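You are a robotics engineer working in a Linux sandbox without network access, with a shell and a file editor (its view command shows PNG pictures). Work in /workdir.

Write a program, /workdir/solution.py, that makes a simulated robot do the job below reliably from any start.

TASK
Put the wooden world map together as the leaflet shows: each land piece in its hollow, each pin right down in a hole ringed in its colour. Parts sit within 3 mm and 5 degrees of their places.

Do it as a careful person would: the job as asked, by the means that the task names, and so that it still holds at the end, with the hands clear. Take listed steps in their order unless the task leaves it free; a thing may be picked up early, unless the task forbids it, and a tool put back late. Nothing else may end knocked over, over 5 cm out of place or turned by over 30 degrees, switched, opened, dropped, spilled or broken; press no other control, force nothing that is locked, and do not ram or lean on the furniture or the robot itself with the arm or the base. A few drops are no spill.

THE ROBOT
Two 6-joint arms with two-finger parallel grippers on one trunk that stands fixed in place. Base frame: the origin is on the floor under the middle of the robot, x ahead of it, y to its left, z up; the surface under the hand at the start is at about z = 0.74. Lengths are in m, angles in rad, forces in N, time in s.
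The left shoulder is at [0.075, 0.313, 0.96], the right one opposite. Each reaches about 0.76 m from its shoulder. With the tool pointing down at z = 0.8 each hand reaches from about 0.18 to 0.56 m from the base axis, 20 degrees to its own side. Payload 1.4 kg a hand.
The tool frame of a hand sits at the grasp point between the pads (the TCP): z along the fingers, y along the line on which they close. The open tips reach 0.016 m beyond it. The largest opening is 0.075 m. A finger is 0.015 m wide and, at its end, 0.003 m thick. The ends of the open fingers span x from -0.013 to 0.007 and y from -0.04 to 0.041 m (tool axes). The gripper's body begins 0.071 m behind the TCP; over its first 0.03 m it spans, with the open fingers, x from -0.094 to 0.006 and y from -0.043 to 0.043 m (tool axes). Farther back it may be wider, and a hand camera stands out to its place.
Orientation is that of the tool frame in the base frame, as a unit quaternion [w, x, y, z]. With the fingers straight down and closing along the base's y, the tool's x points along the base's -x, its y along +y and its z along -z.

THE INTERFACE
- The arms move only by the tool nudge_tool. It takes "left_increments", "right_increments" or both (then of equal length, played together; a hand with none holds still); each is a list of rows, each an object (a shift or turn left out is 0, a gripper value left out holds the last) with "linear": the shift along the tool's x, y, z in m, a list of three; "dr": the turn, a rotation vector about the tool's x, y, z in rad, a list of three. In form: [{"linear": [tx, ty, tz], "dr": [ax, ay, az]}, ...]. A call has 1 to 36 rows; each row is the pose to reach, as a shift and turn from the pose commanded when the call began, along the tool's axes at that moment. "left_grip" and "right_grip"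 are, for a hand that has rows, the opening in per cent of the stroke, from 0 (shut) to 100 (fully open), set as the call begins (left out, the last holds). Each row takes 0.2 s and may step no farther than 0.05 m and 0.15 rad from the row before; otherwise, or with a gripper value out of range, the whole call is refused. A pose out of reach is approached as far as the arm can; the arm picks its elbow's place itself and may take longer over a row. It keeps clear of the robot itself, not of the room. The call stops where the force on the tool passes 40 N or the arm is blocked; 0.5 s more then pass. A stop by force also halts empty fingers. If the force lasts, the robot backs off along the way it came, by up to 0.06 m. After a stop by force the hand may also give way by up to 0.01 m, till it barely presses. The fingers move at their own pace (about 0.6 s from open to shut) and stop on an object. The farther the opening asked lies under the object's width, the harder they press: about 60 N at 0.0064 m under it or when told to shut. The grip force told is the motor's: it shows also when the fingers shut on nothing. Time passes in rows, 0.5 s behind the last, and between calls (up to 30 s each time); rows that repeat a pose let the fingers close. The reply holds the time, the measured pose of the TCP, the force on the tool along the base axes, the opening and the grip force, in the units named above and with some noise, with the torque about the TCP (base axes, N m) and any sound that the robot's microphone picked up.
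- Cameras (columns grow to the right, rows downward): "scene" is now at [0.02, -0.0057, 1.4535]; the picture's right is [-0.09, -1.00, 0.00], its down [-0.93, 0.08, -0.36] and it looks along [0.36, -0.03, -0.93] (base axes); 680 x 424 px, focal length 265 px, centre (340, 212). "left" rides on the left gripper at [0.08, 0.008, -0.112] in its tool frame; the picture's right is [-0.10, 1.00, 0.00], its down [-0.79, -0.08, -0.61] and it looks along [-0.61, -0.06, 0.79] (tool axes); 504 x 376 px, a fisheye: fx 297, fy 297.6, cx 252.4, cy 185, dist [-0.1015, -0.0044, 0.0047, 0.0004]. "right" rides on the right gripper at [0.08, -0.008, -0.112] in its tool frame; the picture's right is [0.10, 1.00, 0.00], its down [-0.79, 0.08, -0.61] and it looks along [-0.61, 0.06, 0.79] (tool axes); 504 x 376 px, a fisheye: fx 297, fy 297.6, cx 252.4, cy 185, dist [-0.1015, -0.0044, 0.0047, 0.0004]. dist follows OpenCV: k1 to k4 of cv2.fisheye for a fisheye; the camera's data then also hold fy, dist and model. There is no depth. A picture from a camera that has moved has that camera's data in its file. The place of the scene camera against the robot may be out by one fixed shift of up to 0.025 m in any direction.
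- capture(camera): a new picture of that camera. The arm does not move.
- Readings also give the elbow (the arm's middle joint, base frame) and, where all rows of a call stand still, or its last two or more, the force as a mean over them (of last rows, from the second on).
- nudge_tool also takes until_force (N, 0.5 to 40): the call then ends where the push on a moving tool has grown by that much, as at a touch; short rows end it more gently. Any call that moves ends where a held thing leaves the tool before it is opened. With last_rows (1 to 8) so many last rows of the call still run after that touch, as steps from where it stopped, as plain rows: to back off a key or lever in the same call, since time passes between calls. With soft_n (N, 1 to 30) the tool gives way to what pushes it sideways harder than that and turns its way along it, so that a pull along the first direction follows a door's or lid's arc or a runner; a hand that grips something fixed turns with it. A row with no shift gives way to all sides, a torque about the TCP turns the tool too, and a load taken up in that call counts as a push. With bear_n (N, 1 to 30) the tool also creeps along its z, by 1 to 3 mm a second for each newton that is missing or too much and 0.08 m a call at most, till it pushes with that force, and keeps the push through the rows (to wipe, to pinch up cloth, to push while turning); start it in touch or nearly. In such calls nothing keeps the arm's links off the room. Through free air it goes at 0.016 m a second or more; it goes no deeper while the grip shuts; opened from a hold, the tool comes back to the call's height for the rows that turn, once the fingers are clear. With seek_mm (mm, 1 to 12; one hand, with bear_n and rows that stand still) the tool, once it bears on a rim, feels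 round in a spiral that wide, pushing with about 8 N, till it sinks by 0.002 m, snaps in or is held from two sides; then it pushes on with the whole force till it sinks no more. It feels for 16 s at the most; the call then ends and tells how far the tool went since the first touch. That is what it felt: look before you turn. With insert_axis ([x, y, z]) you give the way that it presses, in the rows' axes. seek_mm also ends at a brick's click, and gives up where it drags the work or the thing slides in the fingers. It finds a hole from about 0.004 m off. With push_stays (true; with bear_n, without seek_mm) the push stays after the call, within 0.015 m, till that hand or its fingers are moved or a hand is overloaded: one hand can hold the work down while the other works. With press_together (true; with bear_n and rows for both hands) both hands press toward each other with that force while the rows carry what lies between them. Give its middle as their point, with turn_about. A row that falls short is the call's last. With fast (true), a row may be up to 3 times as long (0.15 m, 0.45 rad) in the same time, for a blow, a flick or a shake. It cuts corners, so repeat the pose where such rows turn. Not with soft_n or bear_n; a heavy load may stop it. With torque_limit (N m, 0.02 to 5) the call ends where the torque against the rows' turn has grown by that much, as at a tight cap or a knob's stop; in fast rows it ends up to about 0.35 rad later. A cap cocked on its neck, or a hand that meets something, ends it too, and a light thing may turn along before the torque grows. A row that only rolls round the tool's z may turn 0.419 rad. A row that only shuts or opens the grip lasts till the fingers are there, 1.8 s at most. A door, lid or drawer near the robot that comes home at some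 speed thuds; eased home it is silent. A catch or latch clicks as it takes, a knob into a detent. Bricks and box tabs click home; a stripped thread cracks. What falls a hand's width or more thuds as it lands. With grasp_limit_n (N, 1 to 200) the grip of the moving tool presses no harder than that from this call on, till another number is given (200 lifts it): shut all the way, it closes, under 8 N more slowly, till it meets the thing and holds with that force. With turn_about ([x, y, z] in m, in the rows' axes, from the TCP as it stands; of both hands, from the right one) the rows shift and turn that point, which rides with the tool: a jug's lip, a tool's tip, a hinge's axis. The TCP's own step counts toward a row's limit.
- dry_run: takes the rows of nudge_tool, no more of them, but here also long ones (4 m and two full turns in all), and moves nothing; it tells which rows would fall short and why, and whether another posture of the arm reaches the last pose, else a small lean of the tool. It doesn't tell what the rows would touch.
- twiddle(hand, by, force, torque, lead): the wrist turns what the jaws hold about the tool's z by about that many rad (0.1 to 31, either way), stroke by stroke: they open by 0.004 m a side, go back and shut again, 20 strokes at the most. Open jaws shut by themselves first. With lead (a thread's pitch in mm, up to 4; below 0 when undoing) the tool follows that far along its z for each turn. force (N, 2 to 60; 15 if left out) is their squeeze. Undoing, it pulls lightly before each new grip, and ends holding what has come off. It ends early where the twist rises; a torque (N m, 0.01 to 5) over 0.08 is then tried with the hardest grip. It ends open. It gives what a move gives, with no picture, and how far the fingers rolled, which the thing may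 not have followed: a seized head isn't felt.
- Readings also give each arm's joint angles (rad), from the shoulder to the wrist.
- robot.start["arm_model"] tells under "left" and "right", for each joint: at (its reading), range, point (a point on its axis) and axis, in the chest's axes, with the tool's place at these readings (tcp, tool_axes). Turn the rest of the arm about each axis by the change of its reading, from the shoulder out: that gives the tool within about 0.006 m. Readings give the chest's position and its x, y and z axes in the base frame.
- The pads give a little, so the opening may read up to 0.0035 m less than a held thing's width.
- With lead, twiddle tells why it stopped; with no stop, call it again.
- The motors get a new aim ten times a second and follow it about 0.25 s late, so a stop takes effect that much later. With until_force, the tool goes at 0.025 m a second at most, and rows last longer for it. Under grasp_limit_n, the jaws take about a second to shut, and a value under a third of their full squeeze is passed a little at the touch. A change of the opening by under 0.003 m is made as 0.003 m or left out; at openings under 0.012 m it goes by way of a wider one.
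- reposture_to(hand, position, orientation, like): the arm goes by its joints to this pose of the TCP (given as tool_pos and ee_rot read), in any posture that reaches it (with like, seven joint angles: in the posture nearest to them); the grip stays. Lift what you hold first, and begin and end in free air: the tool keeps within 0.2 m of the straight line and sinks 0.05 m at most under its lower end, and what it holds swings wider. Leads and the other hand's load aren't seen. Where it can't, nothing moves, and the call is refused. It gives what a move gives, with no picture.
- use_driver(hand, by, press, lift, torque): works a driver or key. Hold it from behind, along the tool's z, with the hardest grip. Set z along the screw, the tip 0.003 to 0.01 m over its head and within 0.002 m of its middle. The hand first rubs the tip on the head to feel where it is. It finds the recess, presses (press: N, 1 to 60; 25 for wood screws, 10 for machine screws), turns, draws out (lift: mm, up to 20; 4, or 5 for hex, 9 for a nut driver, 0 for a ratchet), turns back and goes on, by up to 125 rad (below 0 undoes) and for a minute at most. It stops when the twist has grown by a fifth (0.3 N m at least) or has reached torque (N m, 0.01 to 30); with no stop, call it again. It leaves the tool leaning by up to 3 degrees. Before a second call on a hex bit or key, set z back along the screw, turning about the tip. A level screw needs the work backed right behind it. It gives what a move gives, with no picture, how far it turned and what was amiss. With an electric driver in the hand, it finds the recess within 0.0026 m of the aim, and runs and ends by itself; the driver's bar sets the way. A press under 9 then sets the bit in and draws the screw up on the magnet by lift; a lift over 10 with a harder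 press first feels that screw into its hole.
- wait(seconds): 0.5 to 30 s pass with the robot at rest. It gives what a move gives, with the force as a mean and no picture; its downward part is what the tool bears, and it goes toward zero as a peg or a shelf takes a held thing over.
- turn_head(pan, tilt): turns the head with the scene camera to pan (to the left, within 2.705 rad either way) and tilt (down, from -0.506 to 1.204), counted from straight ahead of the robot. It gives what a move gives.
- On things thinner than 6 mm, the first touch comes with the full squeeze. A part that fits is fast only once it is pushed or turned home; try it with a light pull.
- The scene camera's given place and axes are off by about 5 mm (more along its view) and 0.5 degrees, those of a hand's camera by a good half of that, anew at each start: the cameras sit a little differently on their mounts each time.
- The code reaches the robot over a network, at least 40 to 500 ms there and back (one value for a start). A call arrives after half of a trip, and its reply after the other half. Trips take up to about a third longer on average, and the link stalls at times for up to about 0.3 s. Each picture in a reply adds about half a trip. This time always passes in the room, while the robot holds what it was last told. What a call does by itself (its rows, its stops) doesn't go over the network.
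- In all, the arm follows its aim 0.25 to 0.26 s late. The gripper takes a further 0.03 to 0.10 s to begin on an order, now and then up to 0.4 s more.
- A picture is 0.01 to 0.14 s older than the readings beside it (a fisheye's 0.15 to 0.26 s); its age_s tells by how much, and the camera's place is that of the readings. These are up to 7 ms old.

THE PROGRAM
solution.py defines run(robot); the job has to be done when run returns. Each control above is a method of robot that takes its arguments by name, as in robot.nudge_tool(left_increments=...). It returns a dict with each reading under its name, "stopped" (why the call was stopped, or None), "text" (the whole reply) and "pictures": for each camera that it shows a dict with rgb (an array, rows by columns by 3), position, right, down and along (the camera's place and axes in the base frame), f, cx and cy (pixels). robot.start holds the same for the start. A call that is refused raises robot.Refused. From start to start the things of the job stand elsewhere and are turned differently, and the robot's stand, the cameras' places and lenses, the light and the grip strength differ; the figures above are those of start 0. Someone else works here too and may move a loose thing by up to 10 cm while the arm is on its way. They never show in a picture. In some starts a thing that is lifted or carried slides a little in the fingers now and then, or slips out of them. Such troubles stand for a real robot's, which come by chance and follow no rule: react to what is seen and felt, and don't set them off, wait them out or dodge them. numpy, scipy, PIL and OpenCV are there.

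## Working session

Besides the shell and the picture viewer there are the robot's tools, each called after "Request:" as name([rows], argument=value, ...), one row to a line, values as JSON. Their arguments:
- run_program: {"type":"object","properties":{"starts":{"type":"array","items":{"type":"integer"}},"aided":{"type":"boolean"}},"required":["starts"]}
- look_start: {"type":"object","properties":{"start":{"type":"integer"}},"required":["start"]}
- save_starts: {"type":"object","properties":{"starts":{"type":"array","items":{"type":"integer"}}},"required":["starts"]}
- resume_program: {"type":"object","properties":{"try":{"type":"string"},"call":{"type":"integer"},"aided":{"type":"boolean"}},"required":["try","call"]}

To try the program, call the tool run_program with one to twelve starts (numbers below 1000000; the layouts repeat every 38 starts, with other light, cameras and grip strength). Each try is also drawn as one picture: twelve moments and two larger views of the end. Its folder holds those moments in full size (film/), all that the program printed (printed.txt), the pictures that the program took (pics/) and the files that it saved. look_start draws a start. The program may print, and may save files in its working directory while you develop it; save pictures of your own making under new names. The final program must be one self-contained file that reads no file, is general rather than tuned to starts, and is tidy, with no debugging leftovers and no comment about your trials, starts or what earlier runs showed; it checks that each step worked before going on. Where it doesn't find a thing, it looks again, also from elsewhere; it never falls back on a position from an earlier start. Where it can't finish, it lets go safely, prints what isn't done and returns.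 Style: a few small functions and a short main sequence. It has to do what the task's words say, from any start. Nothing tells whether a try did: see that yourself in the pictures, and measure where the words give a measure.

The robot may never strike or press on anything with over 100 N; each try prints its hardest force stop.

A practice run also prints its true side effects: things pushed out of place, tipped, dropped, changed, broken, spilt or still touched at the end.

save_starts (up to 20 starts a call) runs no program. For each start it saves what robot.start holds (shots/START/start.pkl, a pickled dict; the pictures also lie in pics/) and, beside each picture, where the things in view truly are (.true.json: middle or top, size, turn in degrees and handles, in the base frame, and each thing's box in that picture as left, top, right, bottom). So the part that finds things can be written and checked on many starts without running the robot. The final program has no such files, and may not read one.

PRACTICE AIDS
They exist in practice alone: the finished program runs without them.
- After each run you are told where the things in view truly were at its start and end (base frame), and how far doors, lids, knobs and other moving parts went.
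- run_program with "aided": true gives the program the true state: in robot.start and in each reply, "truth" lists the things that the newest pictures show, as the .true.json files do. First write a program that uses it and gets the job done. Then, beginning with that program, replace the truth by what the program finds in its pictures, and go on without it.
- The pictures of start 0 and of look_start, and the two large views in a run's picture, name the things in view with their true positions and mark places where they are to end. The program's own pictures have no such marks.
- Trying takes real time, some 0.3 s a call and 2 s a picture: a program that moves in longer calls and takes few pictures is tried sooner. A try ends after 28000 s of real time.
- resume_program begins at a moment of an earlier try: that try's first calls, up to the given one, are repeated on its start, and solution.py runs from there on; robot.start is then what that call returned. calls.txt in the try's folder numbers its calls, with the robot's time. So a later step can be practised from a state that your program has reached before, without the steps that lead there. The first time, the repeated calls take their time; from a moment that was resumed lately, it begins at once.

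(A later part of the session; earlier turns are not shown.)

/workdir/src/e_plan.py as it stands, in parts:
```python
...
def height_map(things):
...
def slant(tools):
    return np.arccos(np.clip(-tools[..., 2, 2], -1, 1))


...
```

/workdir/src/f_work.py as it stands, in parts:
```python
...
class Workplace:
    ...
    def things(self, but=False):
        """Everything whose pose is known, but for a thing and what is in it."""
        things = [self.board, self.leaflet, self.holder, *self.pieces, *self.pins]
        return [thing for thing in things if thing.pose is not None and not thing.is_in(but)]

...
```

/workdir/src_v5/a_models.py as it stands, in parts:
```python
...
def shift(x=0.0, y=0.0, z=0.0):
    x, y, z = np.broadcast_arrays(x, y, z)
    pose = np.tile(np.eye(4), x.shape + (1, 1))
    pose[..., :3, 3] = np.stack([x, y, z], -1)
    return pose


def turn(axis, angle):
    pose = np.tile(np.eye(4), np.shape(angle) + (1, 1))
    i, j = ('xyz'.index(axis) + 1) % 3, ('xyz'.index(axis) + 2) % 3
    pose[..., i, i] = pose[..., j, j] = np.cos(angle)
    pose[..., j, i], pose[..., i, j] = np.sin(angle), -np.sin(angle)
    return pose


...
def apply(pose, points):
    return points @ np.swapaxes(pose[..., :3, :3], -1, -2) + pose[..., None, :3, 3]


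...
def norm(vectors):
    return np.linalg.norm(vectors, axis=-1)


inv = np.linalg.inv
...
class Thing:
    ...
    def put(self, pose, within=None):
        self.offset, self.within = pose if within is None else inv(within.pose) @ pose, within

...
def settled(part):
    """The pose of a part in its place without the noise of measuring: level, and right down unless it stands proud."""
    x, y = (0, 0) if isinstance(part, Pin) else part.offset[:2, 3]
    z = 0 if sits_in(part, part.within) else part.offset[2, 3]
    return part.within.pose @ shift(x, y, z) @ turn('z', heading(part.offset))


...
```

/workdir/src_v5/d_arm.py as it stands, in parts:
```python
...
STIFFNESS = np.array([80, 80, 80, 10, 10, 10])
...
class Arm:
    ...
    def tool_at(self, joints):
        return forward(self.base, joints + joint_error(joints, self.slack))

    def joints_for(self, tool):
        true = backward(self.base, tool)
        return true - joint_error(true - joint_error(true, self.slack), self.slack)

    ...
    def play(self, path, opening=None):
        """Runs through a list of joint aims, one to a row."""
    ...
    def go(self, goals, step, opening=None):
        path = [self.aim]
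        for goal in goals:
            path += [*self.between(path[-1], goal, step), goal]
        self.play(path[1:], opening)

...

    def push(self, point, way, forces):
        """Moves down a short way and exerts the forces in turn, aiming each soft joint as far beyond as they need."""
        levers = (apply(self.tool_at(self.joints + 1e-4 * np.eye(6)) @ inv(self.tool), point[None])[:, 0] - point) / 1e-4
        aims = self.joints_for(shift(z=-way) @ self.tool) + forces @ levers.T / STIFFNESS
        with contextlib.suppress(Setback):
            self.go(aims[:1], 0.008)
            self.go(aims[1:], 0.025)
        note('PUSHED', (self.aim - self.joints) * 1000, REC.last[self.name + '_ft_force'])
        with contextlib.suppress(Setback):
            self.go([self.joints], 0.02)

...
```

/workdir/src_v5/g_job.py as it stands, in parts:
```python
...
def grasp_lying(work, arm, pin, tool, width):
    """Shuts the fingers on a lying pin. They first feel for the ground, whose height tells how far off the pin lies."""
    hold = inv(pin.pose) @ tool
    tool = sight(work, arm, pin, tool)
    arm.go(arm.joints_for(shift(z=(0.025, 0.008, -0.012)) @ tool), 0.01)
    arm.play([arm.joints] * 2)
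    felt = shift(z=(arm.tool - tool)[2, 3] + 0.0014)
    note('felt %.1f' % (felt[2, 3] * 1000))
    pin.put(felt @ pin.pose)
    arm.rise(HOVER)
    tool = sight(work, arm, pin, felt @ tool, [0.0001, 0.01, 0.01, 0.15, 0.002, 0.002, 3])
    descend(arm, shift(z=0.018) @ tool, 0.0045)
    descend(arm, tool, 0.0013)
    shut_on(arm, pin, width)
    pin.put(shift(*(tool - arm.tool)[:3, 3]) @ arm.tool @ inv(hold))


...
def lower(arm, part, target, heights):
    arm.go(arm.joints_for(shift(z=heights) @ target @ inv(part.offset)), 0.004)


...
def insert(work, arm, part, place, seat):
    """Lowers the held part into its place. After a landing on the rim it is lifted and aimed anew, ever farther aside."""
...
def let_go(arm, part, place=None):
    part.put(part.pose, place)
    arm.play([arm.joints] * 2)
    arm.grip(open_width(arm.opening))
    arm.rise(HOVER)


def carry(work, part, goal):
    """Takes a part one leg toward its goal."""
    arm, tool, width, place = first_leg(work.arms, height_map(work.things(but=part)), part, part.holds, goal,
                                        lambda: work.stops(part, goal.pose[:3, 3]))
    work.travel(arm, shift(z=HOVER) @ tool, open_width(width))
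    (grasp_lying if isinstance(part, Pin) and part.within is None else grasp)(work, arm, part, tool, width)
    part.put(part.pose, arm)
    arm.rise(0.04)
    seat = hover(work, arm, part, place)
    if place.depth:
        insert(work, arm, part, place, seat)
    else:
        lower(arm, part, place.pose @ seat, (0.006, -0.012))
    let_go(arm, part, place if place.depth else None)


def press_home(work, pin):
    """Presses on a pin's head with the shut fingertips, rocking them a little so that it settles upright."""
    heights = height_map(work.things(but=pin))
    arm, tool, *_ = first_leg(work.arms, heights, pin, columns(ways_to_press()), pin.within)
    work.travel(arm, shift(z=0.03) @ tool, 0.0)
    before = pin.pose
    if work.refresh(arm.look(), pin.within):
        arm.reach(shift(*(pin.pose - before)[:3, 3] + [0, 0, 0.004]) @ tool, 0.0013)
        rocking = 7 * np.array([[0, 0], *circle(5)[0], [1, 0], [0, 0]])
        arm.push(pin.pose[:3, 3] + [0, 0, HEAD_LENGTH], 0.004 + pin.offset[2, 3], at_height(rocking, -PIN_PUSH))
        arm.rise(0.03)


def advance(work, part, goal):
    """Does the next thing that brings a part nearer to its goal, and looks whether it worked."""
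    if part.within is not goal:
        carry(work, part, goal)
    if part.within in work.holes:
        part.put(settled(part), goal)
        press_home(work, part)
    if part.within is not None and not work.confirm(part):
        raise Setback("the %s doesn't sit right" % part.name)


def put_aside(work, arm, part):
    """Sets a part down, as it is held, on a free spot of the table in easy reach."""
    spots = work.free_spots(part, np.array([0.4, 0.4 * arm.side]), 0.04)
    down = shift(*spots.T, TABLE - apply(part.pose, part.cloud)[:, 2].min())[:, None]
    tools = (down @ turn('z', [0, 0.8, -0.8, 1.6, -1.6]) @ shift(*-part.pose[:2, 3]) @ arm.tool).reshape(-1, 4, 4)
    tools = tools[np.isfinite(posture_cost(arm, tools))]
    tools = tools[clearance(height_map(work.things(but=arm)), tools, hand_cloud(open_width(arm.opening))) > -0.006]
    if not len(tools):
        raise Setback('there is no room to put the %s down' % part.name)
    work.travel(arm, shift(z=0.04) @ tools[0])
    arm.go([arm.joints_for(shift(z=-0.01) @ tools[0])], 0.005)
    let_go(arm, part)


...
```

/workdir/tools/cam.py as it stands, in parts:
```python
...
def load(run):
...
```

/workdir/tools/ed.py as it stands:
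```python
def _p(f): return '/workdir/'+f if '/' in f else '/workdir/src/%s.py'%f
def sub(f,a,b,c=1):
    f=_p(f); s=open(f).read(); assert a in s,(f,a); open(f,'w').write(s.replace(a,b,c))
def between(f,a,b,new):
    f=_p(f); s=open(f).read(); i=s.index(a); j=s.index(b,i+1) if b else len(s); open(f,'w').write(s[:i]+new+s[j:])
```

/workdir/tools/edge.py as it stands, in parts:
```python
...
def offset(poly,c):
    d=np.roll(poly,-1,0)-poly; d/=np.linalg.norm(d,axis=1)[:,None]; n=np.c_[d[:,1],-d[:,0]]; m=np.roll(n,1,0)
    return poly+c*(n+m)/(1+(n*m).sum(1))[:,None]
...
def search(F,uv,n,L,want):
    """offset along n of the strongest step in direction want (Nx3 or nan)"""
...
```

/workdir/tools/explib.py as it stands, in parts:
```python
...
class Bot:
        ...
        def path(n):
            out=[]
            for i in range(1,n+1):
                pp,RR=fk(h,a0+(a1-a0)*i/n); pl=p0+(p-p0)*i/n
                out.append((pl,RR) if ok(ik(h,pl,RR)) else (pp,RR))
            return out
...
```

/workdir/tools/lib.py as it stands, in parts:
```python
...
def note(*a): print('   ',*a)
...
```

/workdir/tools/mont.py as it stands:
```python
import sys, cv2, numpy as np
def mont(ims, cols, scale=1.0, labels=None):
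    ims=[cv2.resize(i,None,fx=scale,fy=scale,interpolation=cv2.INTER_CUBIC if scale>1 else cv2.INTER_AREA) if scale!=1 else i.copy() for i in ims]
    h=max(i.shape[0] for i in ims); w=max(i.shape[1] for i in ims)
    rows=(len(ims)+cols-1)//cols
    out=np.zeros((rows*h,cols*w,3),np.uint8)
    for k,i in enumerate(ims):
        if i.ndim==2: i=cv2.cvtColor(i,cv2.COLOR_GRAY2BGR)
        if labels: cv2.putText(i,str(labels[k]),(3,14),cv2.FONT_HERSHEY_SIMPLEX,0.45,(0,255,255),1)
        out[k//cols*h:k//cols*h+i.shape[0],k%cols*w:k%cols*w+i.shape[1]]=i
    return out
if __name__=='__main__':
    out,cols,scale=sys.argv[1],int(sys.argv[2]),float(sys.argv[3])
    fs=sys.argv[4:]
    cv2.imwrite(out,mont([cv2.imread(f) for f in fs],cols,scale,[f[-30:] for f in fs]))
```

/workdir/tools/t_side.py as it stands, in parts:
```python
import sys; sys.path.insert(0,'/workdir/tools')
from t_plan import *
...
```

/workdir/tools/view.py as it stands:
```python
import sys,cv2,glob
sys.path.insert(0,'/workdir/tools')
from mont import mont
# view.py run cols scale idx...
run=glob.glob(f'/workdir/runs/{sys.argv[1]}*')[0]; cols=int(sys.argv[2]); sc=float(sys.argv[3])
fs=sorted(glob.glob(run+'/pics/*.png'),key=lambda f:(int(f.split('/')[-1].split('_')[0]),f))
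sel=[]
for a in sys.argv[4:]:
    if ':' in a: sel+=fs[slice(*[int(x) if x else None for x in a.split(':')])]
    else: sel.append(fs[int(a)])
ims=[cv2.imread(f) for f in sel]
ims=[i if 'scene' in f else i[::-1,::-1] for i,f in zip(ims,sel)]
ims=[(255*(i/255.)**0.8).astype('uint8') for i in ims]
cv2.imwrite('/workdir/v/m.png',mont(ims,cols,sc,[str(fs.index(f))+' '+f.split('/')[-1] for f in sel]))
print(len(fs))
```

```bash
cd /workdir && sed -n 322,620p runs/023_start22/printed.txt | grep -v "candidate\|refresh" | cut -c1-200; python - <<'EOF'
import pickle
s,log=pickle.load(open('/workdir/runs/023_start22/log.pkl','rb'))
for i in range(399,405):
    n,k,r=log[i]; print(i+1,n,r['left_tool_pos'],r['left_ft_force'],r['left_width'],[ (t['name'],t['centre'],t['yaw'],t['tilt']) for t in (r.get('truth') or []) if t['tilt']>20 and 'pin' in t['name']])
print([[round(x*1000) for x in row['linear']] for row in log[402][1]['left_increments']])
EOF
```

```text
   [318 p115 t724] at [-0.16 -0.33  0.56  0.25 -2.96  1.92] [1.3 0.7 0. ]
   [319 p115 t726] width 12.0 10.6
   [321] STOPPED stopped in row 9 (left hand): the held thing left the tool; the commanded pose is now the measured one
   [321 p116 t729] SETBACK the left arm stopped: stopped in row 9 (left hand): the held thing left the tool; the commanded pose is now the measured one
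   [324 p117 t734] pins [None, 'blue', None, 'green', 'red', 'red', None, None]
   [326 p118 t739] pins [None, 'blue', None, 'green', 'red', 'red', None, None]
   [328 p119 t746] pins [None, 'blue', None, 'green', 'red', 'red', None, None]
   [332 p120 t755] survey [('board', [0.316, -0.04]), ('leafl', [0.545, -0.013]), ('pin h', [0.47, 0.288]), ('Green', [0.401, 0.018]), ('South', [0.268, 0.037]), ('North', [0.36, 0.098]), ('Austr', [0
   [334 p121 t763] pins [None, 'blue', None, 'green', 'red', 'red', None, 'yellow']
   [334 p121 t763] plan yellow pin left to hole in Asia [ 0.33 -0.12] cost 0.51 hold 1 lean 0.15 leeway 0.0
   [337 p122 t769] at [-1.24 -0.16 -2.5  -0.33 -2.1   0.02] [-3.9  1.5  0.9]
   [340 p123 t772] at [-0.6   0.2  -0.54  1.82 -0.31 -0.1 ] [-1.   0.3 -0.5]
   [341 p123 t774] width 12.0 10.6
   [347 p126 t785] INSERT yellow pin [ 0.69  0.8  18.39] [ 8.56 -0.79 -2.85] [ 0.  -0.8  0.6] T[0.33, -0.124] [0.774, 0.804] t0
   [349 p127 t789] INSERT yellow pin [0.13 0.23 5.98] [ 9.39 -0.57 -3.23] [0.7 0.6 4.4] T[0.329, -0.125] [0.762, 0.792] t0
   [350 p127 t794] PUSHED [  1.75 175.4   78.46  -5.9    3.94  -1.69] [-0.8, -0.6, 27.8]
   [352 p128 t796] INSERT yellow pin [-0.17  0.18 -1.23] [17.43  0.22 -3.47] [ 1.4 -0.6  2.5] T[0.329, -0.124] [0.756, 0.786] t0
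   [355 p128 t802] plan yellow pin right to hole in Asia [ 0.33 -0.12] cost 0.31 hold 0 lean 0.15 leeway 0.0
   [364 p129 t833] PUSHED [  0.8  105.2   70.5  -50.63   0.09   2.55] [0.1, -0.4, 27.4]
   [368 p130 t841] CHECK yellow pin [ 0.04 -0.04  0.25] app 0.2 top 0.2 ang 47 T[0.329, -0.124] [0.756, 0.786] t0
   [368 p130 t841] BRING yellow pin hole in Africa cpu 33
   [371 p131 t853] pins [None, 'blue', None, 'green', 'red', 'red', None, None]
   [371 p131 t853]   streaks [ 0.8  14.88]
   [371 p131 t853] plan yellow pin left to spot on the table [0.39 0.3 ] cost 5.49 hold 22 lean 0.26 leeway 0.0
   [375 p132 t865] felt 5.5
   [378 p133 t870] at [ 1.51  0.21 -1.07 -3.99  2.11  1.57] [-2.   0.4  1.8]
   [380 p133 t872] at [ 0.05 -1.13  0.41  3.2   1.63 -0.16] [-1.3  0.5  0.5]
   [381 p133 t874] width 12.0 10.6
   [390 p135 t895]   streaks [3.12 5.32]
   [392 p136 t899]   streaks [2.87 1.35]
   [394 p137 t906]   streaks [4.1  1.88]
   [398 p138 t915] survey [('board', [0.317, -0.04]), ('leafl', [0.548, -0.013]), ('pin h', [0.474, 0.288]), ('Green', [0.403, 0.017]), ('South', [0.27, 0.037]), ('North', [0.362, 0.097]), ('Austr', [
   [400 p139 t923] pins [None, 'blue', None, 'green', 'red', 'red', None, None]
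   [400 p139 t923]   streaks [1.21 9.44]
   [400 p139 t923] plan yellow pin left to hole in pin holder [0.47 0.35] cost 3.27 hold 18 lean 0.70 leeway 0.0
   [403] STOPPED stopped in row 11 (left hand): the force on the tool passed its limit at 40 N (the readings are from after the stop); the commanded pose is now the measured one
   [403 p140 t931] SETBACK the left arm stopped: stopped in row 11 (left hand): the force on the tool passed its limit at 40 N (the readings are from after the stop); the commanded pose is now the mea
   [407 p141 t940]   streaks [8.85 2.85]
   [407 p141 t940] plan yellow pin left to hole in pin holder [0.47 0.35] cost 4.31 hold 18 lean 0.70 leeway 0.0
   [411 p142 t950] felt 2.1
   [414 p143 t955] at [ 0.4   0.12 -0.5   2.31 -5.46  0.21] [ 0.6 -0.2  0.1]
   [416 p143 t958] at [ 1.01  0.12 -0.43  2.3  -1.15  0.25] [-0.7  0.9  0.7]
   [417 p143 t960] width 12.0 10.3
   [422 p145 t971] INSERT yellow pin [-1.25  1.92 19.24] [5.32 4.07 2.85] [-0.6 -1.1  1.1] T[0.463, 0.348] [0.765, 0.795] t0
   [424 p146 t975] INSERT yellow pin [-0.04  1.21  1.24] [ 7.47  3.4  11.57] [-0.9  0.3  5.1] T[0.465, 0.348] [0.746, 0.776] t0
   [429 p147 t987] CHECK yellow pin [-0.01  0.13  0.18] app 0.2 top 0.1 ang 47 T[0.465, 0.348] [0.746, 0.776] t0
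   [429 p147 t987] plan yellow pin left to hole in Africa [ 0.27 -0.06] cost 0.71 hold 0 lean 0.01 leeway 0.0
   [432 p148 t993] at [ 0.47 -0.66 -1.9   1.85 -1.31  4.37] [-0.2 -0.2  0.2]
   [435 p149 t996] at [ 0.47 -0.24 -0.42  1.31  4.57  2.48] [-0.2 -0.6 -0.1]
   [436 p149 t998] width 12.0 10.6
   [442 p152 t1010] INSERT yellow pin [ 0.1  -1.9  17.71] [ 4.03  5.64 -2.11] [ 0.3 -0.8  1.1] T[0.267, -0.063] [0.774, 0.804] t0
   [444 p153 t1014] INSERT yellow pin [ 0.42 -0.08  7.29] [ 7.7   6.03 -2.58] [-0.8 -1.   5.5] T[0.267, -0.062] [0.763, 0.794] t1
   [445 p153 t1017] PUSHED [   0.96  146.49   59.67 -105.96   -0.9     1.24] [-0.7, -1.2, 27.5]
   [447 p154 t1019] INSERT yellow pin [ 0.23  0.04 -1.34] [14.05  4.79 -2.9 ] [-0.8  1.8  0.2] T[0.267, -0.061] [0.756, 0.786] t0
   [450 p154 t1026] plan yellow pin right to hole in Africa [ 0.27 -0.06] cost 0.30 hold 0 lean 0.14 leeway 0.0
   [460 p155 t1056] PUSHED [  0.05  96.79  78.71 -68.8    3.21   1.13] [0.6, -0.3, 29.1]
   [464 p156 t1063] CHECK yellow pin [-0.06  0.06 -0.32] app 0.2 top -0.2 ang 38 T[0.267, -0.062] [0.756, 0.787] t3
   [464 p156 t1063] BRING red pin hole in Europe cpu 40
   [464 p156 t1063] plan red pin left to hole in Europe [ 0.37 -0.08] cost 0.19 hold 0 lean 0.01 leeway 0.0
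   [469 p157 t1079] at [-1.33  0.47 -2.22  5.3  -4.7   2.39] [ 1.5 -0.1  0.6]
   [472 p158 t1082] at [ 0.11  0.38 -0.78 -0.62 -2.93  2.36] [-0.7  0.6  1.2]
   [473 p158 t1084] width 12.0 10.6
   [479 p161 t1095] INSERT red pin [-0.97 -0.57 17.57] [ 2.29 -0.9  -2.33] [-1.1  2.   0.5] T[0.369, -0.079] [0.774, 0.804] t1
   [481 p162 t1099] INSERT red pin [-0.38 -0.33  8.92] [-4.35  1.48 -1.88] [ 0.8 -0.4  6.3] T[0.37, -0.079] [0.765, 0.795] t1
   [482 p162 t1104] PUSHED [  0.75 169.67  71.01   9.73 118.93   1.57] [-1.2, -0.5, 28.3]
   [484 p163 t1106] INSERT red pin [-0.43 -0.76 -0.87] [-3.95 -8.96  0.44] [ 1.  -0.5  3.9] T[0.37, -0.079] [0.756, 0.786] t0
   [487 p163 t1112] plan red pin left to hole in Europe [ 0.37 -0.08] cost 0.31 hold 0 lean 0.15 leeway 0.0
   [493 p164 t1131] PUSHED [ -0.04 168.87  80.42 -38.04  -0.69  -0.97] [0.2, 0.1, 27.4]
   [499 p165 t1152] CHECK red pin [-0.06  0.09 -0.86] app 0.7 top -0.6 ang 47 T[0.369, -0.078] [0.756, 0.786] t0
   [499 p165 t1152] BRING green pin hole in South America cpu 41
   [499 p165 t1152] plan green pin left to hole in South America [0.28 0.04] cost 0.03 hold 0 lean 0.01 leeway 0.0
   [503 p166 t1168] at [-0.17 -0.02 -3.6   5.13 -7.87  1.98] [-0.7  0.4 -0.6]Traceback (most recent call last):
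  File "<stdin>", line 4, in <module>
KeyError: 'left_tool_pos'
```

```bash
cd /workdir && python - <<'EOF'
import pickle,sys; sys.path.insert(0,'tools')
from lib import *
s,log=pickle.load(open('/workdir/runs/023_start22/log.pkl','rb'))
def show(a,b,side):
  for i in range(a,b):
    n,k,r=log[i]
    if side+'_tool_pos' in r: print(i+1,n,r[side+'_tool_pos'],r[side+'_ft_force'],r[side+'_moment'],r[side+'_width'],len(k.get(side+'_increments',[])),r[side+'_joint angles'])
    else: print(i+1,[ (t['name'],t['centre'],t['yaw'],t['tilt']) for t in (r.get('truth') or []) if t['tilt']>1 and 'leaf' not in t['name']])
show(399,412,'left')
print([[round(x*1000) for x in row['linear']] for row in log[402][1]['left_increments']])
show(450,464,'right')
EOF
for r in 7 9 22 26; do echo == $r; grep -E "INSERT.*pin|CHECK.*pin" runs/023_start$r/printed.txt | awk '{t=$NF; if ($4=="INSERT") last=t; else {printf "%s:%s>%s ", $5,last,t; last="-"}}'; echo; done
```

```text
400 [('yellow map pin', [0.386, 0.295, 0.746], 90.0, 90)]
401 nudge_tool [0.3697, 0.2951, 0.8094] [0.7, 0.1, -0.3] [0.01, 0.02, 0.04] 0.0251 11 [0.005, 0.072, 0.0, 2.646, -0.25, 1.552, 0.0]
402 [('yellow map pin', [0.386, 0.295, 0.746], 90.0, 90)]
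403 nudge_tool [0.3738, 0.2955, 0.7536] [-0.8, -0.8, 1.5] [0.06, 0.09, 0.0] 0.0251 11 [0.003, 0.367, 0.0, 2.688, -0.599, 1.55, 0.0]
404 nudge_tool [0.374, 0.2947, 0.7538] [0.2, 0.0, 0.1] [0.0, 0.04, -0.02] 0.0312 4 [0.003, 0.367, 0.0, 2.688, -0.599, 1.548, 0.0]
405 nudge_tool [0.3738, 0.2946, 0.8352] [0.9, -0.8, 0.0] [-0.01, -0.01, 0.01] 0.0312 13 [0.005, -0.021, 0.0, 2.597, -0.117, 1.55, 0.002]
406 nudge_tool [0.3854, 0.2901, 0.8417] [-1.3, 0.2, 0.1] [0.0, 0.01, 0.0] 0.0749 11 [0.017, 0.501, 0.0, 1.765, 0.894, 1.548, 0.009]
407 [('yellow map pin', [0.386, 0.295, 0.746], 90.0, 90)]
408 nudge_tool [0.3708, 0.2954, 0.8089] [0.9, 0.2, -1.3] [0.01, 0.01, 0.04] 0.0255 11 [0.002, 0.077, 0.0, 2.646, -0.258, 1.543, -0.009]
409 [('yellow map pin', [0.386, 0.295, 0.746], 90.0, 90)]
410 nudge_tool [0.372, 0.2972, 0.7527] [-17.0, -1.2, 28.8] [0.36, 0.12, 0.19] 0.0255 11 [-0.005, 0.377, 0.0, 2.714, -0.654, 1.539, -0.014]
411 nudge_tool [0.3717, 0.2966, 0.753] [-1.4, 0.2, 0.5] [0.01, 0.06, 0.03] 0.0255 2 [-0.003, 0.374, 0.0, 2.721, -0.667, 1.541, -0.014]
412 nudge_tool [0.3702, 0.2959, 0.8058] [-0.2, -0.4, -3.0] [-0.01, -0.01, -0.04] 0.0255 11 [0.0, 0.082, 0.0, 2.688, -0.339, 1.543, -0.014]
[[4, 0, 7], [9, 0, 14], [14, 0, 21], [19, 0, 27], [19, 0, 27], [24, 0, 34], [30, 1, 40], [30, 1, 40], [36, 1, 48], [42, 1, 56], [42, 1, 56]]
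451 nudge_tool [0.0334, -0.5046, 0.9945] [0.2, 0.4, 0.3] [-0.02, -0.02, 0.03] 0.0749 0 [-1.7, -0.166, 0.0, 1.908, 1.307, 1.569, 0.002]
452 nudge_tool [0.0334, -0.5046, 0.9945] [0.4, 0.1, -0.2] [0.0, -0.02, 0.01] 0.0749 0 [-1.7, -0.166, 0.0, 1.908, 1.307, 1.569, 0.002]
453 nudge_tool [0.2932, -0.0843, 0.8427] [-1.2, -0.7, 0.3] [0.05, 0.0, 0.03] 0.0 25 [0.737, 0.351, 0.0, 1.963, 0.705, 1.553, 0.01]
454 nudge_tool [0.2716, -0.0594, 0.8346] [-0.7, -0.7, 0.3] [0.0, 0.03, 0.02] 0.0 4 [0.84, 0.375, 0.0, 1.965, 0.677, 1.553, 0.007]
455 []
456 nudge_tool [0.2707, -0.0586, 0.8083] [0.4, -0.4, 0.9] [-0.01, 0.03, 0.05] 0.0 4 [0.843, 0.429, 0.0, 2.009, 0.578, 1.553, 0.01]
457 nudge_tool [0.2672, -0.0629, 0.8037] [0.4, 0.5, -0.7] [0.0, -0.01, 0.01] 0.0 2 [0.843, 0.428, 0.0, 2.033, 0.564, 1.553, 0.003]
458 nudge_tool [0.2684, -0.0621, 0.8065] [0.5, 0.6, 0.0] [0.0, -0.01, -0.04] 0.0 2 [0.841, 0.417, 0.0, 2.035, 0.562, 1.553, 0.003]
459 nudge_tool [0.2646, -0.0662, 0.8004] [-0.3, -1.2, 27.5] [0.01, -0.03, 0.03] 0.0 9 [0.845, 0.438, 0.0, 2.035, 0.569, 1.559, 0.005]
460 nudge_tool [0.2643, -0.0682, 0.7999] [0.6, -0.3, 29.1] [-0.01, -0.01, 0.01] 0.0 24 [0.841, 0.443, 0.0, 2.032, 0.581, 1.559, 0.005]
461 nudge_tool [0.266, -0.0645, 0.8036] [2.0, 2.3, 1.7] [0.01, 0.07, -0.01] 0.0 4 [0.845, 0.44, 0.0, 2.018, 0.588, 1.559, 0.007]
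462 nudge_tool [0.2672, -0.0624, 0.8312] [1.3, -0.5, -0.3] [-0.01, 0.04, -0.03] 0.0 8 [0.846, 0.391, 0.0, 1.96, 0.698, 1.562, 0.01]
463 nudge_tool [0.2309, -0.0935, 0.8857] [0.8, 0.4, -0.1] [0.01, -0.02, -0.03] 0.0749 8 [0.871, -0.035, 0.0, 2.232, 0.667, 1.559, 0.012]
464 [('yellow map pin', [0.267, -0.062, 0.771], 142.0, 3)]
== 7
blue:t1>t0 blue:->t1 blue:->t1 blue:->t1 blue:->t1 blue:->t1 blue:->t1 blue:->t1 green:t1>t0 yellow:t0>t0 yellow:t0>t0 yellow:t0>t0 red:t0>t0 green:t0>t0 blue:t1>t1 red:t0>t0 green:->t0 blue:->t1 red:->t0 blue:->t1 red:->t0 yellow:->t0 green:->t0 yellow:->t0 
== 9
blue:t0>t1 blue:->t1 blue:->t1 blue:->t1 blue:->t1 blue:->t2 blue:->t2 blue:->t1 green:t0>t0 yellow:t0>t0 
== 22
blue:t0>t1 green:t0>t0 yellow:t0>t0 yellow:t0>t0 yellow:t0>t3 red:t0>t0 green:t0>t0 blue:t0>t0 red:t0>t0 green:->t0 blue:->t0 red:->t0 blue:->t1 red:->t0 yellow:->t2 green:->t0 yellow:->t0 
== 26
blue:t2>t1 green:t0>t0 yellow:t0>t0 yellow:t0>t0 red:t0>t0 green:t0>t1 blue:t1>t0 blue:t0>t0 red:t1>t0 green:->t1 blue:->t0 red:->t0 blue:->t0 red:->t0 yellow:->t0 green:->t0 yellow:->t0 
```

```bash
cd /workdir && python tools/view.py 023_start22 3 1.2 135 136 137 139 140 141
```

```text
200
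```

View /workdir/v/m.png

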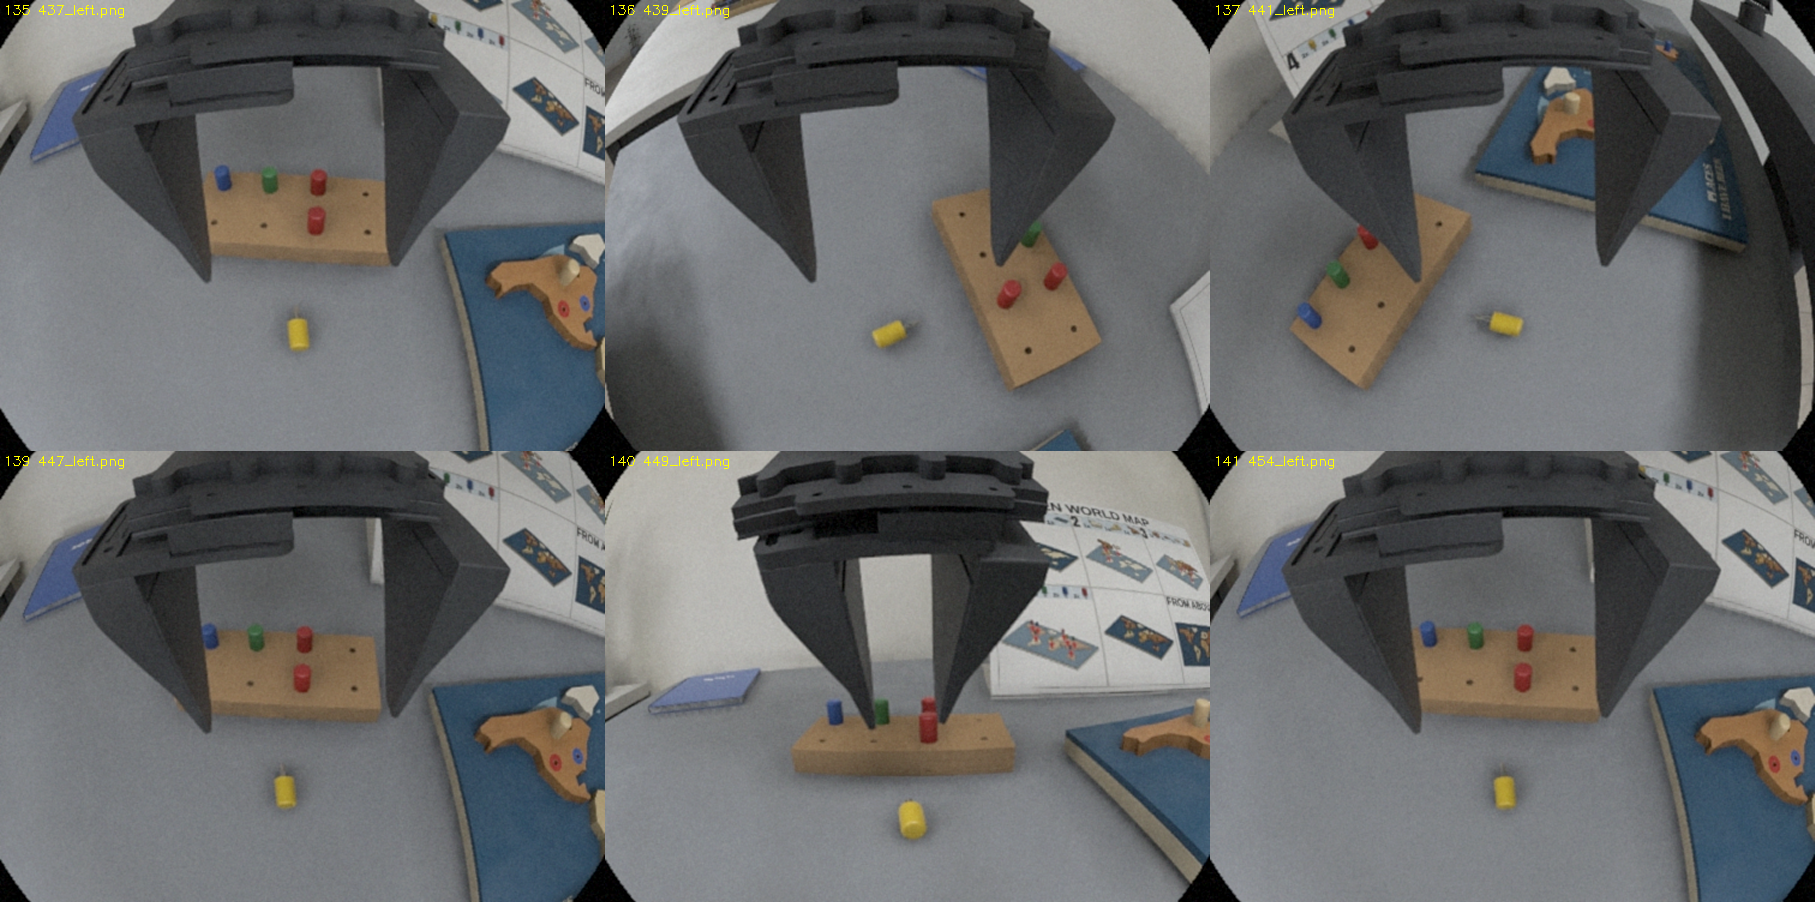

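```bash
cd /workdir && cat > tools/t_press.py <<'EOF'
import pickle,sys,re; sys.path.insert(0,'tools')
from lib import *
for run in sys.argv[1:]:
    s,log=pickle.load(open(f'/workdir/runs/{run}/log.pkl','rb'))
    L=open(f'/workdir/runs/{run}/printed.txt').read().splitlines()
    for n,l in enumerate(L):
        if 'PUSHED' in l:
            c=int(re.search(r'\[(\d+) p',l)[1]); side='left' if 'left_increments' in log[c-1][1] else 'right'
            if log[c-1][2][side+'_width']>0.004: continue
            i=c-1
            while log[i][0]!='capture' and log[i][2][side+'_ft_force'][2]>15: i-=1
            if log[i][0]=='capture': continue
            P=[np.array(log[j][2][side+'_tool_pos']) for j in (i,i+1,c-1,c)]
            d=P[0][:2]-[0.06,0.3 if side=='left' else -0.3]; R=turn('z',-np.arctan2(d[1],d[0]))[:3,:3]
            chk=next((m for m in L[n:] if 'CHECK' in m),'')
            print(run,c,side[0],'r %.2f'%norm(d),*[(R@(p-P[0])*1000).round(1) for p in P[1:]],R@log[c-1][2][side+'_ft_force'],chk.split()[-1])
EOF
python tools/t_press.py 023_start22 023_start26 023_start7
```

```text
023_start22 272 r r 0.22 [-8.7 -0.1 -6.6] [-12.3   1.6  -7.7] [-33.4  17.1  -6.2] [ 2.9 -5.9 25. ] t1
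023_start22 307 r r 0.31 [-4.2 -0.8 -6.9] [-5.2 -0.3 -7.2] [ 0.2 -0.3 -1.9] [ 0.31 -0.27 30.9 ] t0
023_start22 364 r r 0.32 [-5.4 -0.6 -6.5] [-5.6 -0.4 -6.7] [-0.4 -0.4 -0.8] [-0.14 -0.39 27.4 ] t0
023_start22 460 r r 0.32 [-5.6  0.2 -6.1] [-7.3 -0.9 -6.6] [-3.4  0.2 -2.9] [ 0.17 -0.65 29.1 ] t3
023_start22 493 l r 0.49 [-4.1  0.1 -9.5] [-4.1  0.1 -9.5] [-0.4  0.3 -3.3] [ 0.05  0.22 27.4 ] t0
023_start22 530 r r 0.40 [-4.3 -0.6 -6.5] [-4.2 -0.9 -7. ] [-0.2 -1.3 -1.2] [-0.39  0.23 28.1 ] t0
023_start22 564 l r 0.37 [-5.6 -0.4 -7. ] [-5.5  0.1 -6.7] [-1.8 -0.4 -2.8] [ 1.34  0.56 28.3 ] t0
023_start22 595 l r 0.36 [-7.6  0.9 -7.8] [-6.9  0.  -6.9] [-3.4 -0.  -3.5] [ 0.56 -0.11 27.7 ] t0
023_start26 302 r r 0.20 [-6.5 -0.1 -6. ] [-7.2  0.6 -6.2] [-3.6  1.9 -3.2] [-0.02 -1.61 25.8 ] t1
023_start26 339 r r 0.28 [-2.9  1.7 -5.3] [-3.6  2.  -4.8] [ 0.1  2.9 -1.3] [-0.61 -0.38 27.7 ] t0
023_start26 378 r r 0.28 [-2.3  1.7 -4.9] [-3.6  2.2 -4.7] [-0.2  2.1 -1.3] [ 0.29 -0.66 27.5 ] t0
023_start26 419 r r 0.24 [-3.4  2.1 -5.5] [-3.7  2.5 -6. ] [-1.1  2.8 -2.2] [ 0.42 -0.91 27.6 ] t0
023_start26 456 r r 0.33 [-4.7  1.3 -5.5] [-5.5  1.1 -6.3] [ 1.9  3.7 -0.5] [-0.24 -0.45 27.5 ] t0
023_start26 491 l r 0.45 [-5.1 -2.6 -7.8] [-5.1 -2.5 -7.6] [-2.8 -3.  -1.2] [-1.21 -0.14 28.  ] t1
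023_start26 592 r r 0.38 [-3.5  1.2 -7.3] [-3.6  1.5 -7.4] [ 1.1  1.8 -0.8] [ 0.2   0.23 27.  ] t0
023_start26 629 l r 0.43 [-4.9 -2.5 -8.1] [-4.9 -2.4 -8.1] [-3.5 -4.5 -3.3] [ 0.72  0.83 27.2 ] t0
023_start7 260 r r 0.27 [-3.6  0.6 -5.4] [-3.4  0.2 -5.1] [-0.9  0.  -1.7] [-0.25  0.43 26.9 ] t0
023_start7 269 r r 0.27 [ -7.    0.5 -10.4] [ -7.4   1.1 -10.8] [-6.1  0.9 -7.9] [-0.35 -0.07 26.3 ] t1
023_start7 279 r r 0.27 [-8.2  0.9 -9.9] [-6.2  0.2 -9.3] [-4.5  0.8 -6. ] [-0.48 -0.88 27.1 ] t1
023_start7 288 r r 0.27 [ -8.4   0.6 -10.7] [ -7.1   0.3 -10.2] [-5.8  0.8 -7.4] [-0.21 -0.24 26.4 ] t1
023_start7 297 r r 0.27 [-7.9 -0.2 -9.9] [-6.4  0.4 -9.7] [-5.   0.3 -6.7] [-0.63  0.58 26.6 ] t1
023_start7 307 r r 0.27 [-7.6  0.1 -9.4] [ -7.4   0.  -10.1] [-4.6 -0.2 -5.7] [-0.62  1.12 27.8 ] t1
023_start7 317 r r 0.27 [-5.8 -0.2 -9.5] [-5.5 -0.  -9.8] [-2.9 -0.3 -5.3] [-0.02 -0.32 28.2 ] t1
023_start7 327 r r 0.27 [ -8.6   0.9 -10.1] [-8.1  0.4 -9.9] [-5.2  0.6 -6.5] [-0.42  0.28 26.3 ] t1
023_start7 363 r r 0.36 [-4.5  0.2 -7.6] [-4.6  0.5 -7.5] [-1.   0.3 -2. ] [ 0.33  0.3  27.2 ] t0
023_start7 399 r r 0.37 [-4.5  1.1 -8.3] [-4.6  1.5 -8.4] [-1.4  0.3 -3.1] [-0.05 -0.98 25.7 ] t0
023_start7 477 r r 0.35 [-4.3  1.9 -7.5] [-4.5  2.3 -7.4] [-1.   2.1 -2.2] [-0.3 -0.8 26.6] t0
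023_start7 512 r r 0.43 [-3.1  1.6 -8.9] [-3.1  0.7 -9.3] [-0.9  1.7 -1.8] [-0.14  0.77 26.3 ] t0
023_start7 547 l r 0.40 [-5.1 -1.5 -9. ] [-5.4 -1.3 -9.1] [-1.8 -0.3 -3.9] [-0.2  -1.35 26.4 ] t0
023_start7 580 l r 0.44 [-4.4 -1.  -9.7] [ -4.7   0.  -10. ] [-1.6  0.6 -3.9] [-1.59 -0.54 28.4 ] t1
023_start7 611 l r 0.43 [-4.3 -1.3 -8.7] [-4.1 -1.3 -8.7] [-1.  -1.6 -2.8] [-0.86  0.05 28.8 ] t0
```

```bash
cd /workdir && cat > /tmp/t.py <<'EOF'
import pickle,sys,re,glob; sys.path.insert(0,'tools')
from lib import *
rows=[]
for d in sorted(glob.glob('runs/01[5-9]*')+glob.glob('runs/023*')):
    try: s,log=pickle.load(open(d+'/log.pkl','rb'))
    except Exception: continue
    L=open(d+'/printed.txt').read().splitlines(); last=None
    for l in L:
        if 'plan ' in l and 'pin' in l and last is None: dest=l
        if 'INSERT' in l and ' pin ' in l: last=l
        if 'SETBACK' in l: last=None
        if 'CHECK' in l and ' pin ' in l and last:
            c=int(re.search(r'\[(\d+) p',last)[1]); side=log[c-1][1]['camera']; r=log[c-2][2]
            R=Rotation.from_quat(np.roll(r[side+'_ee_rot'],-1)).as_matrix()
            if 'holder' not in dest: rows.append((np.degrees(np.arccos(-R[2,2])),d[5:],c,re.search(r'pin (\[.*?\])',last)[1],last.split()[-1],l.split()[-1]))
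            last=None
for r in sorted(rows):
    if r[0]>20 or r[-1] not in('t0','t1') or r[-2] not in ('t0','t1'): print('%.0f'%r[0],*r[1:])
print(len(rows))
EOF
python /tmp/t.py
```

```text
2 023_start22 447 [ 0.23  0.04 -1.34] t0 t3
20 018_start20 384 [-0.17  0.02 -1.02] t0 t0
20 023_start7 571 [-0.12  0.09 -1.1 ] t1 t1
20 018_start20 250 [ 0.12 -0.45 -0.36] t0 t0
26 018_start34 448 [-0.84  0.59 -0.65] t1 t1
26 018_start34 470 [ 0.01 -0.17 -1.29] t0 t0
27 018_start34 426 [ 0.16  0.08 -1.23] t0 t0
28 018_start7 255 [-0.09  0.58 -0.41] t0 t1
29 017_start2 321 [ 0.52 -0.99 -1.62] t0 t0
29 023_start7 352 [-0.58  0.3  -0.21] t1 t0
29 018_start7 279 [-0.17  0.51  0.84] t1 t1
29 023_start7 249 [ 0.78 -0.72  0.84] t1 t0
29 018_start7 233 [ 0.67 -0.76  0.63] t1 t1
32 017_start8 239 [ 0.54 -1.02 -0.99] t1 t1
33 017_start8 286 [ 6.54 -3.92 -7.26] t1 t1
33 023_start26 443 [-0.22  0.4  -0.48] t0 t0
34 023_start26 366 [ 0.16 -0.15 -2.07] t0 t0
37 017_start1 318 [ 4.38 -7.62 -8.23] t3 t4
38 017_start1 271 [ 0.6  -1.99 -1.17] t0 t0
39 023_start9 381 [-0.31  1.12 -0.28] t0 t0
39 018_start9 234 [ 0.41 -0.22 -0.77] t0 t0
39 023_start9 241 [ 0.94 -0.47 -0.87] t0 t1
40 023_start26 326 [ 0.04  0.34 -0.31] t0 t0
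40 023_start26 289 [ 0.62 -1.24 -0.79] t2 t1
41 018_start34 368 [0.68 1.56 1.47] t4 t4
47 018_start20 302 [0.53 1.05 1.95] t1 t1
48 023_start9 345 [ 0.59 -0.38 -0.5 ] t0 t0
49 017_start8 262 [ 1.96 -1.55 -0.34] t0 t2
51 018_start34 299 [-0.11  0.02 -0.37] t1 t1
52 018_start34 272 [ 0.93 -1.78 -0.53] t1 t1
54 018_start34 325 [-0.55 -0.09  0.08] t1 t2
54 017_start1 293 [ 1.25 -2.31 -0.4 ] t0 t1
54 017_start2 298 [ 0.37 -0.19 -0.18] t4 t3
54 018_start34 402 [-0.22 -0.62  0.11] t1 t1
64
```

```bash
cd /workdir && cat > /tmp/e.py <<'EOF'
import sys; sys.path.insert(0,'/workdir/tools')
from ed import *
between('d_arm',"    def push(","        note('PUSHED'",'''    def touch_down(self, tool):
        """Goes down past a pose, step by step, until the hand or its load stands on something; then eases off."""
        for depth in (0.005, 0.01, 0.015):
            self.go([self.joints_for(shift(z=-depth) @ tool)], 0.007)
            if (self.tool - tool)[2, 3] + depth > 0.005:
                break
        self.play([self.joints] * 2)

    def push(self, point, way, forces):
        """Moves down a short way and exerts the forces in turn, aiming each soft joint as far beyond as they need."""
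        levers = (apply(self.tool_at(self.joints + 1e-4 * np.eye(6)) @ inv(self.tool), point[None])[:, 0] - point) / 1e-4
        down = self.joints_for(shift(z=-way) @ self.tool)
        aims = down + forces @ levers.T / STIFFNESS
        with contextlib.suppress(Setback):
            self.go([down, aims[0]], 0.008)
            self.go(aims[1:], 0.025)
''')
sub('g_job',"""    arm.go(arm.joints_for(shift(z=(0.025, 0.008, -0.012)) @ tool), 0.01)
    arm.play([arm.joints] * 2)
""","""    arm.touch_down(tool)
""")
sub('g_job',"""        lower(arm, part, place.pose @ seat, (0.006, -0.012))
    let_go(arm, part, place if place.depth else None)
""","""        arm.touch_down(place.pose @ seat @ inv(part.offset))
    let_go(arm, part, place if place.depth else None)
    if place in work.holes and slant(arm.tool) > 0.55:
        press_home(work, part)
""")
sub('g_job','"""Takes a part one leg toward its goal."""','"""Takes a part one leg toward its goal. A pin that a leaning hand has pushed in may stand askew, so it is pressed."""')
sub('g_job',"""    arm.go([arm.joints_for(shift(z=-0.01) @ tools[0])], 0.005)
""","""    arm.touch_down(tools[0])
""")
sub('g_job',"""    if part.within is not goal:
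        carry(work, part, goal)
    if part.within in work.holes:
        part.put(settled(part), goal)
        press_home(work, part)
""","""    if part.within is goal:
        press_home(work, part)
    else:
        carry(work, part, goal)
""")
sub('g_job',"""    heights = height_map(work.things(but=pin))
""","""    pin.put(settled(pin), pin.within)
    heights = height_map(work.things(but=pin))
""")
sub('g_job',"0.004 + pin.offset[2, 3], at_height","0.007 + pin.offset[2, 3], at_height")
EOF
python /tmp/e.py; grep -n "BRING" runs/023_start22/printed.txt | head -10; sed -n '/BRING blue pin hole in Aus/,/BRING green/p' runs/023_start22/printed.txt | grep -v refresh | cut -c1-200; grep -n "South Am" runs/023_start26/printed.txt | head -40 | cut -c1-200
```

```text
54:   [69 p32 t193] BRING Greenland hollow cpu 21
79:   [91 p40 t234] BRING South America hollow cpu 22
101:   [114 p48 t279] BRING North America hollow cpu 23
127:   [138 p57 t323] BRING Australia hollow cpu 23
157:   [167 p67 t387] BRING Europe hollow cpu 24
183:   [192 p76 t436] BRING Africa hollow cpu 25
212:   [218 p86 t485] BRING Asia hollow cpu 26
238:   [242 p95 t531] BRING blue pin hole in Australia cpu 27
277:   [277 p104 t618] BRING green pin hole in Asia cpu 27
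315:   [311 p113 t706] BRING yellow pin hole in Asia cpu 28
   [242 p95 t531] BRING blue pin hole in Australia cpu 27
   [242 p95 t531] plan blue pin left to hole in Australia [ 0.26 -0.19] cost 0.62 hold 2 lean 0.31 leeway 0.0
   [246 p96 t546] at [-1.76  0.51 -1.94 -0.67 -6.37  1.95] [-0.3 -0.4  0. ]
   [249 p97 t549] at [ 0.26  0.07  0.15  0.79 -0.15  2.02] [-0.7 -0.4  0.2]
   [250 p97 t551] width 12.0 10.6
   [256 p100 t564] INSERT blue pin [ 1.07  0.18 18.05] [ 6.14  1.33 -1.38] [-0.5  1.1 -0.8] T[0.251, -0.188] [0.774, 0.804] t0
   [258 p101 t568] INSERT blue pin [ 0.01 -0.26  6.84] [ 7.68  3.37 -4.36] [-0.1 -1.4  7.2] T[0.251, -0.188] [0.763, 0.793] t0
   [259 p101 t573] PUSHED [  1.06 172.94  92.73  99.23  -2.3    0.5 ] [0.2, -1.2, 27.5]
   [261 p102 t576] INSERT blue pin [ 0.14 -0.38 -0.32] [ 7.91  9.58 -4.47] [-0.9  3.6  2.8] T[0.25, -0.187] [0.756, 0.786] t0
   [264 p102 t582] plan blue pin right to hole in Australia [ 0.25 -0.19] cost 0.41 hold 0 lean 0.15 leeway 0.0
   [272 p103 t609] PUSHED [  3.71  73.53  46.21 -43.29  10.79  -2.05] [5.5, -3.6, 25.0]
   [275 p103 t617] RESYNC [ -16.09  -11.36  -16.49  103.07 -105.49   27.78]
   [277 p104 t618] CHECK blue pin [0.37 0.08 0.68] app 0.4 top 0.2 ang 2 T[0.25, -0.187] [0.756, 0.786] t1
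   [277 p104 t618] BRING green pin hole in Asia cpu 27
57:   [82 p34 t191] BRING South America hollow cpu 17
58:   [85 p35 t202]   candidate South America level 0.740 score 0.83 share 1.00 gap -0.5 [232.07 300.58 739.65]
59:   [85 p35 t202]   candidate South America level 0.761 score 0.71 share 1.00 gap -0.6 [231.78 300.49 739.87]
60:   [85 p35 t202] plan South America left to spot on the table [0.34 0.36] cost 2.81 hold 251 lean 0.41 leeway 0.0
61:   [87 p36 t205]   refresh South America 1.00 [ 0.5   0.33 -1.04  3.86 -1.79  0.97] 
63:   [89 p37 t207]   refresh South America 1.00 [ 0.26  0.3  -0.2   2.24 -2.82  1.  ] 
66:   [92 p38 t210]   refresh South America 0.99 [ -0.1   -0.38   0.15   5.57  -2.87 -26.55] 
69:   [96 p39 t217]   candidate South America level 0.740 score 0.80 share 1.00 gap -0.8 [232.73 299.16 739.32]
70:   [96 p39 t217]   candidate South America level 0.761 score 0.71 share 1.00 gap -0.8 [232.34 299.12 739.62]
71:   [96 p39 t217] plan South America left to spot on the table [0.34 0.36] cost 3.41 hold 251 lean 0.40 leeway 0.0
72:   [98 p40 t221]   refresh South America 1.00 [ 0.85 -0.2  -0.43  3.39 -4.44 -3.44] 
74:   [100 p41 t223]   refresh South America 1.00 [ 0.22 -0.61 -0.88  0.84 -1.49  0.78] 
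77:   [103 p42 t226]   refresh South America 1.00 [ -1.53   1.09   0.26   5.06  -1.96 -40.62] 
78:   [106 p43 t231]   refresh South America 0.41 [ -1.3    0.22  -5.43  -9.14  -3.02 -52.09] UNSEEN
79:   [106 p43 t231]   refresh South America 0.69 [  -2.91    6.21   -6.3   358.59   43.41 -148.88] 
82:   [115 p44 t251]   candidate South America level 0.740 score 0.89 share 0.94 gap -2.4 [416.17 409.3  737.77]
83:   [115 p44 t251] plan South America left to hollow [ 0.26 -0.1 ] cost 1.46 hold 243 lean 0.01 leeway 0.0
84:   [117 p45 t253]   refresh South America 1.00 [ 1.43  0.77 -2.69  2.74 -1.02  3.07] 
86:   [119 p46 t255]   refresh South America 1.00 [-0.56 -0.11 -0.07  0.12 -0.4  -1.87] 
89:   [123 p47 t259]   refresh South America 1.00 [ -0.32   0.11   0.19  -0.39   3.14 -30.59] 
90:   [127 p48 t269]   refresh South America 0.72 [  0.2   -0.58  -0.57  -1.04 -10.51   6.37] 
92:   [129 p49 t271]   refresh South America 0.91 [-0.24  0.79  0.75  8.23 15.93 -1.12] 
94:   [129 p49 t271] INSERT South America [0.84 0.71 5.28] [13.21 15.14  4.32] [0.2 0.4 0.4] T[0.261, -0.094] [0.759, 0.774] t1
95:   [131 p50 t274]   refresh South America 1.00 [ 0.05 -0.18 -0.08 -4.3  -6.76 -2.88] 
97:   [131 p50 t274] INSERT South America [ 0.11 -0.34  0.25] [ 8.41 -4.81 -6.45] [0.3 0.9 3. ] T[0.26, -0.095] [0.754, 0.77] t1
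99:   [139 p51 t297]   refresh South America 1.00 [  0.62  -0.22  -0.31  -1.08 -10.74  -2.88] 
100:   [139 p51 t297] CHECK South America [-0.21 -0.62 -0.36] app 0.7 top 0.2 ang 2 T[0.26, -0.095] [0.754, 0.768] t0
102:   [139 p51 t297]   refresh South America 0.99 [ 0.09 -0.05  0.82  2.14 10.42  0.16] 
428:   [460 p141 t948] BRING green pin hole in South America cpu 31
429:   [460 p141 t948] plan green pin left to hole in South America [ 0.27 -0.1 ] cost 0.08 hold 0 lean 0.01 leeway 0.0
441:   [474 p145 t976]   refresh South America 1.00 [ 0.33  0.03 -0.13 -1.15  0.56  2.85] 
444:   [476 p146 t978]   refresh South America 1.00 [ 0.09 -0.07  0.09 -0.33 -0.06  0.05] 
448:   [478 p147 t981]   refresh South America 1.00 [ 0.04  0.    0.03 -0.01 -0.48  2.86] 
453:   [481 p148 t986]   refresh South America 1.00 [ 0.06 -0.07 -0.02  0.5   0.69 -1.89] 
455:   [484 p148 t992] plan green pin left to hole in South America [ 0.27 -0.1 ] cost 0.31 hold 0 lean 0.15 leeway 0.0
457:   [486 p149 t994]   refresh South America 1.00 [ 0.17 -0.06 -0.23 -1.58  0.    1.64] 
460:   [497 p150 t1026]   refresh South America 1.00 [ 0.45 -0.33  0.96  5.08  2.97 -0.68] 
464:   [497 p150 t1026]   refresh South America 1.00 [ 0.03 -0.01  0.07 -0.25 -0.16  0.12] 
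648:   [641 p187 t1302]   refresh South America 1.00 [ 0.59 -0.34 -0.79 -4.51  0.44 -2.89] 
649:   [641 p187 t1302] CHECK South America [-0.34 -0.59 -0.81] app 0.7 top -0.0 ang 2 T[0.26, -0.095] [0.754, 0.768] t0
```

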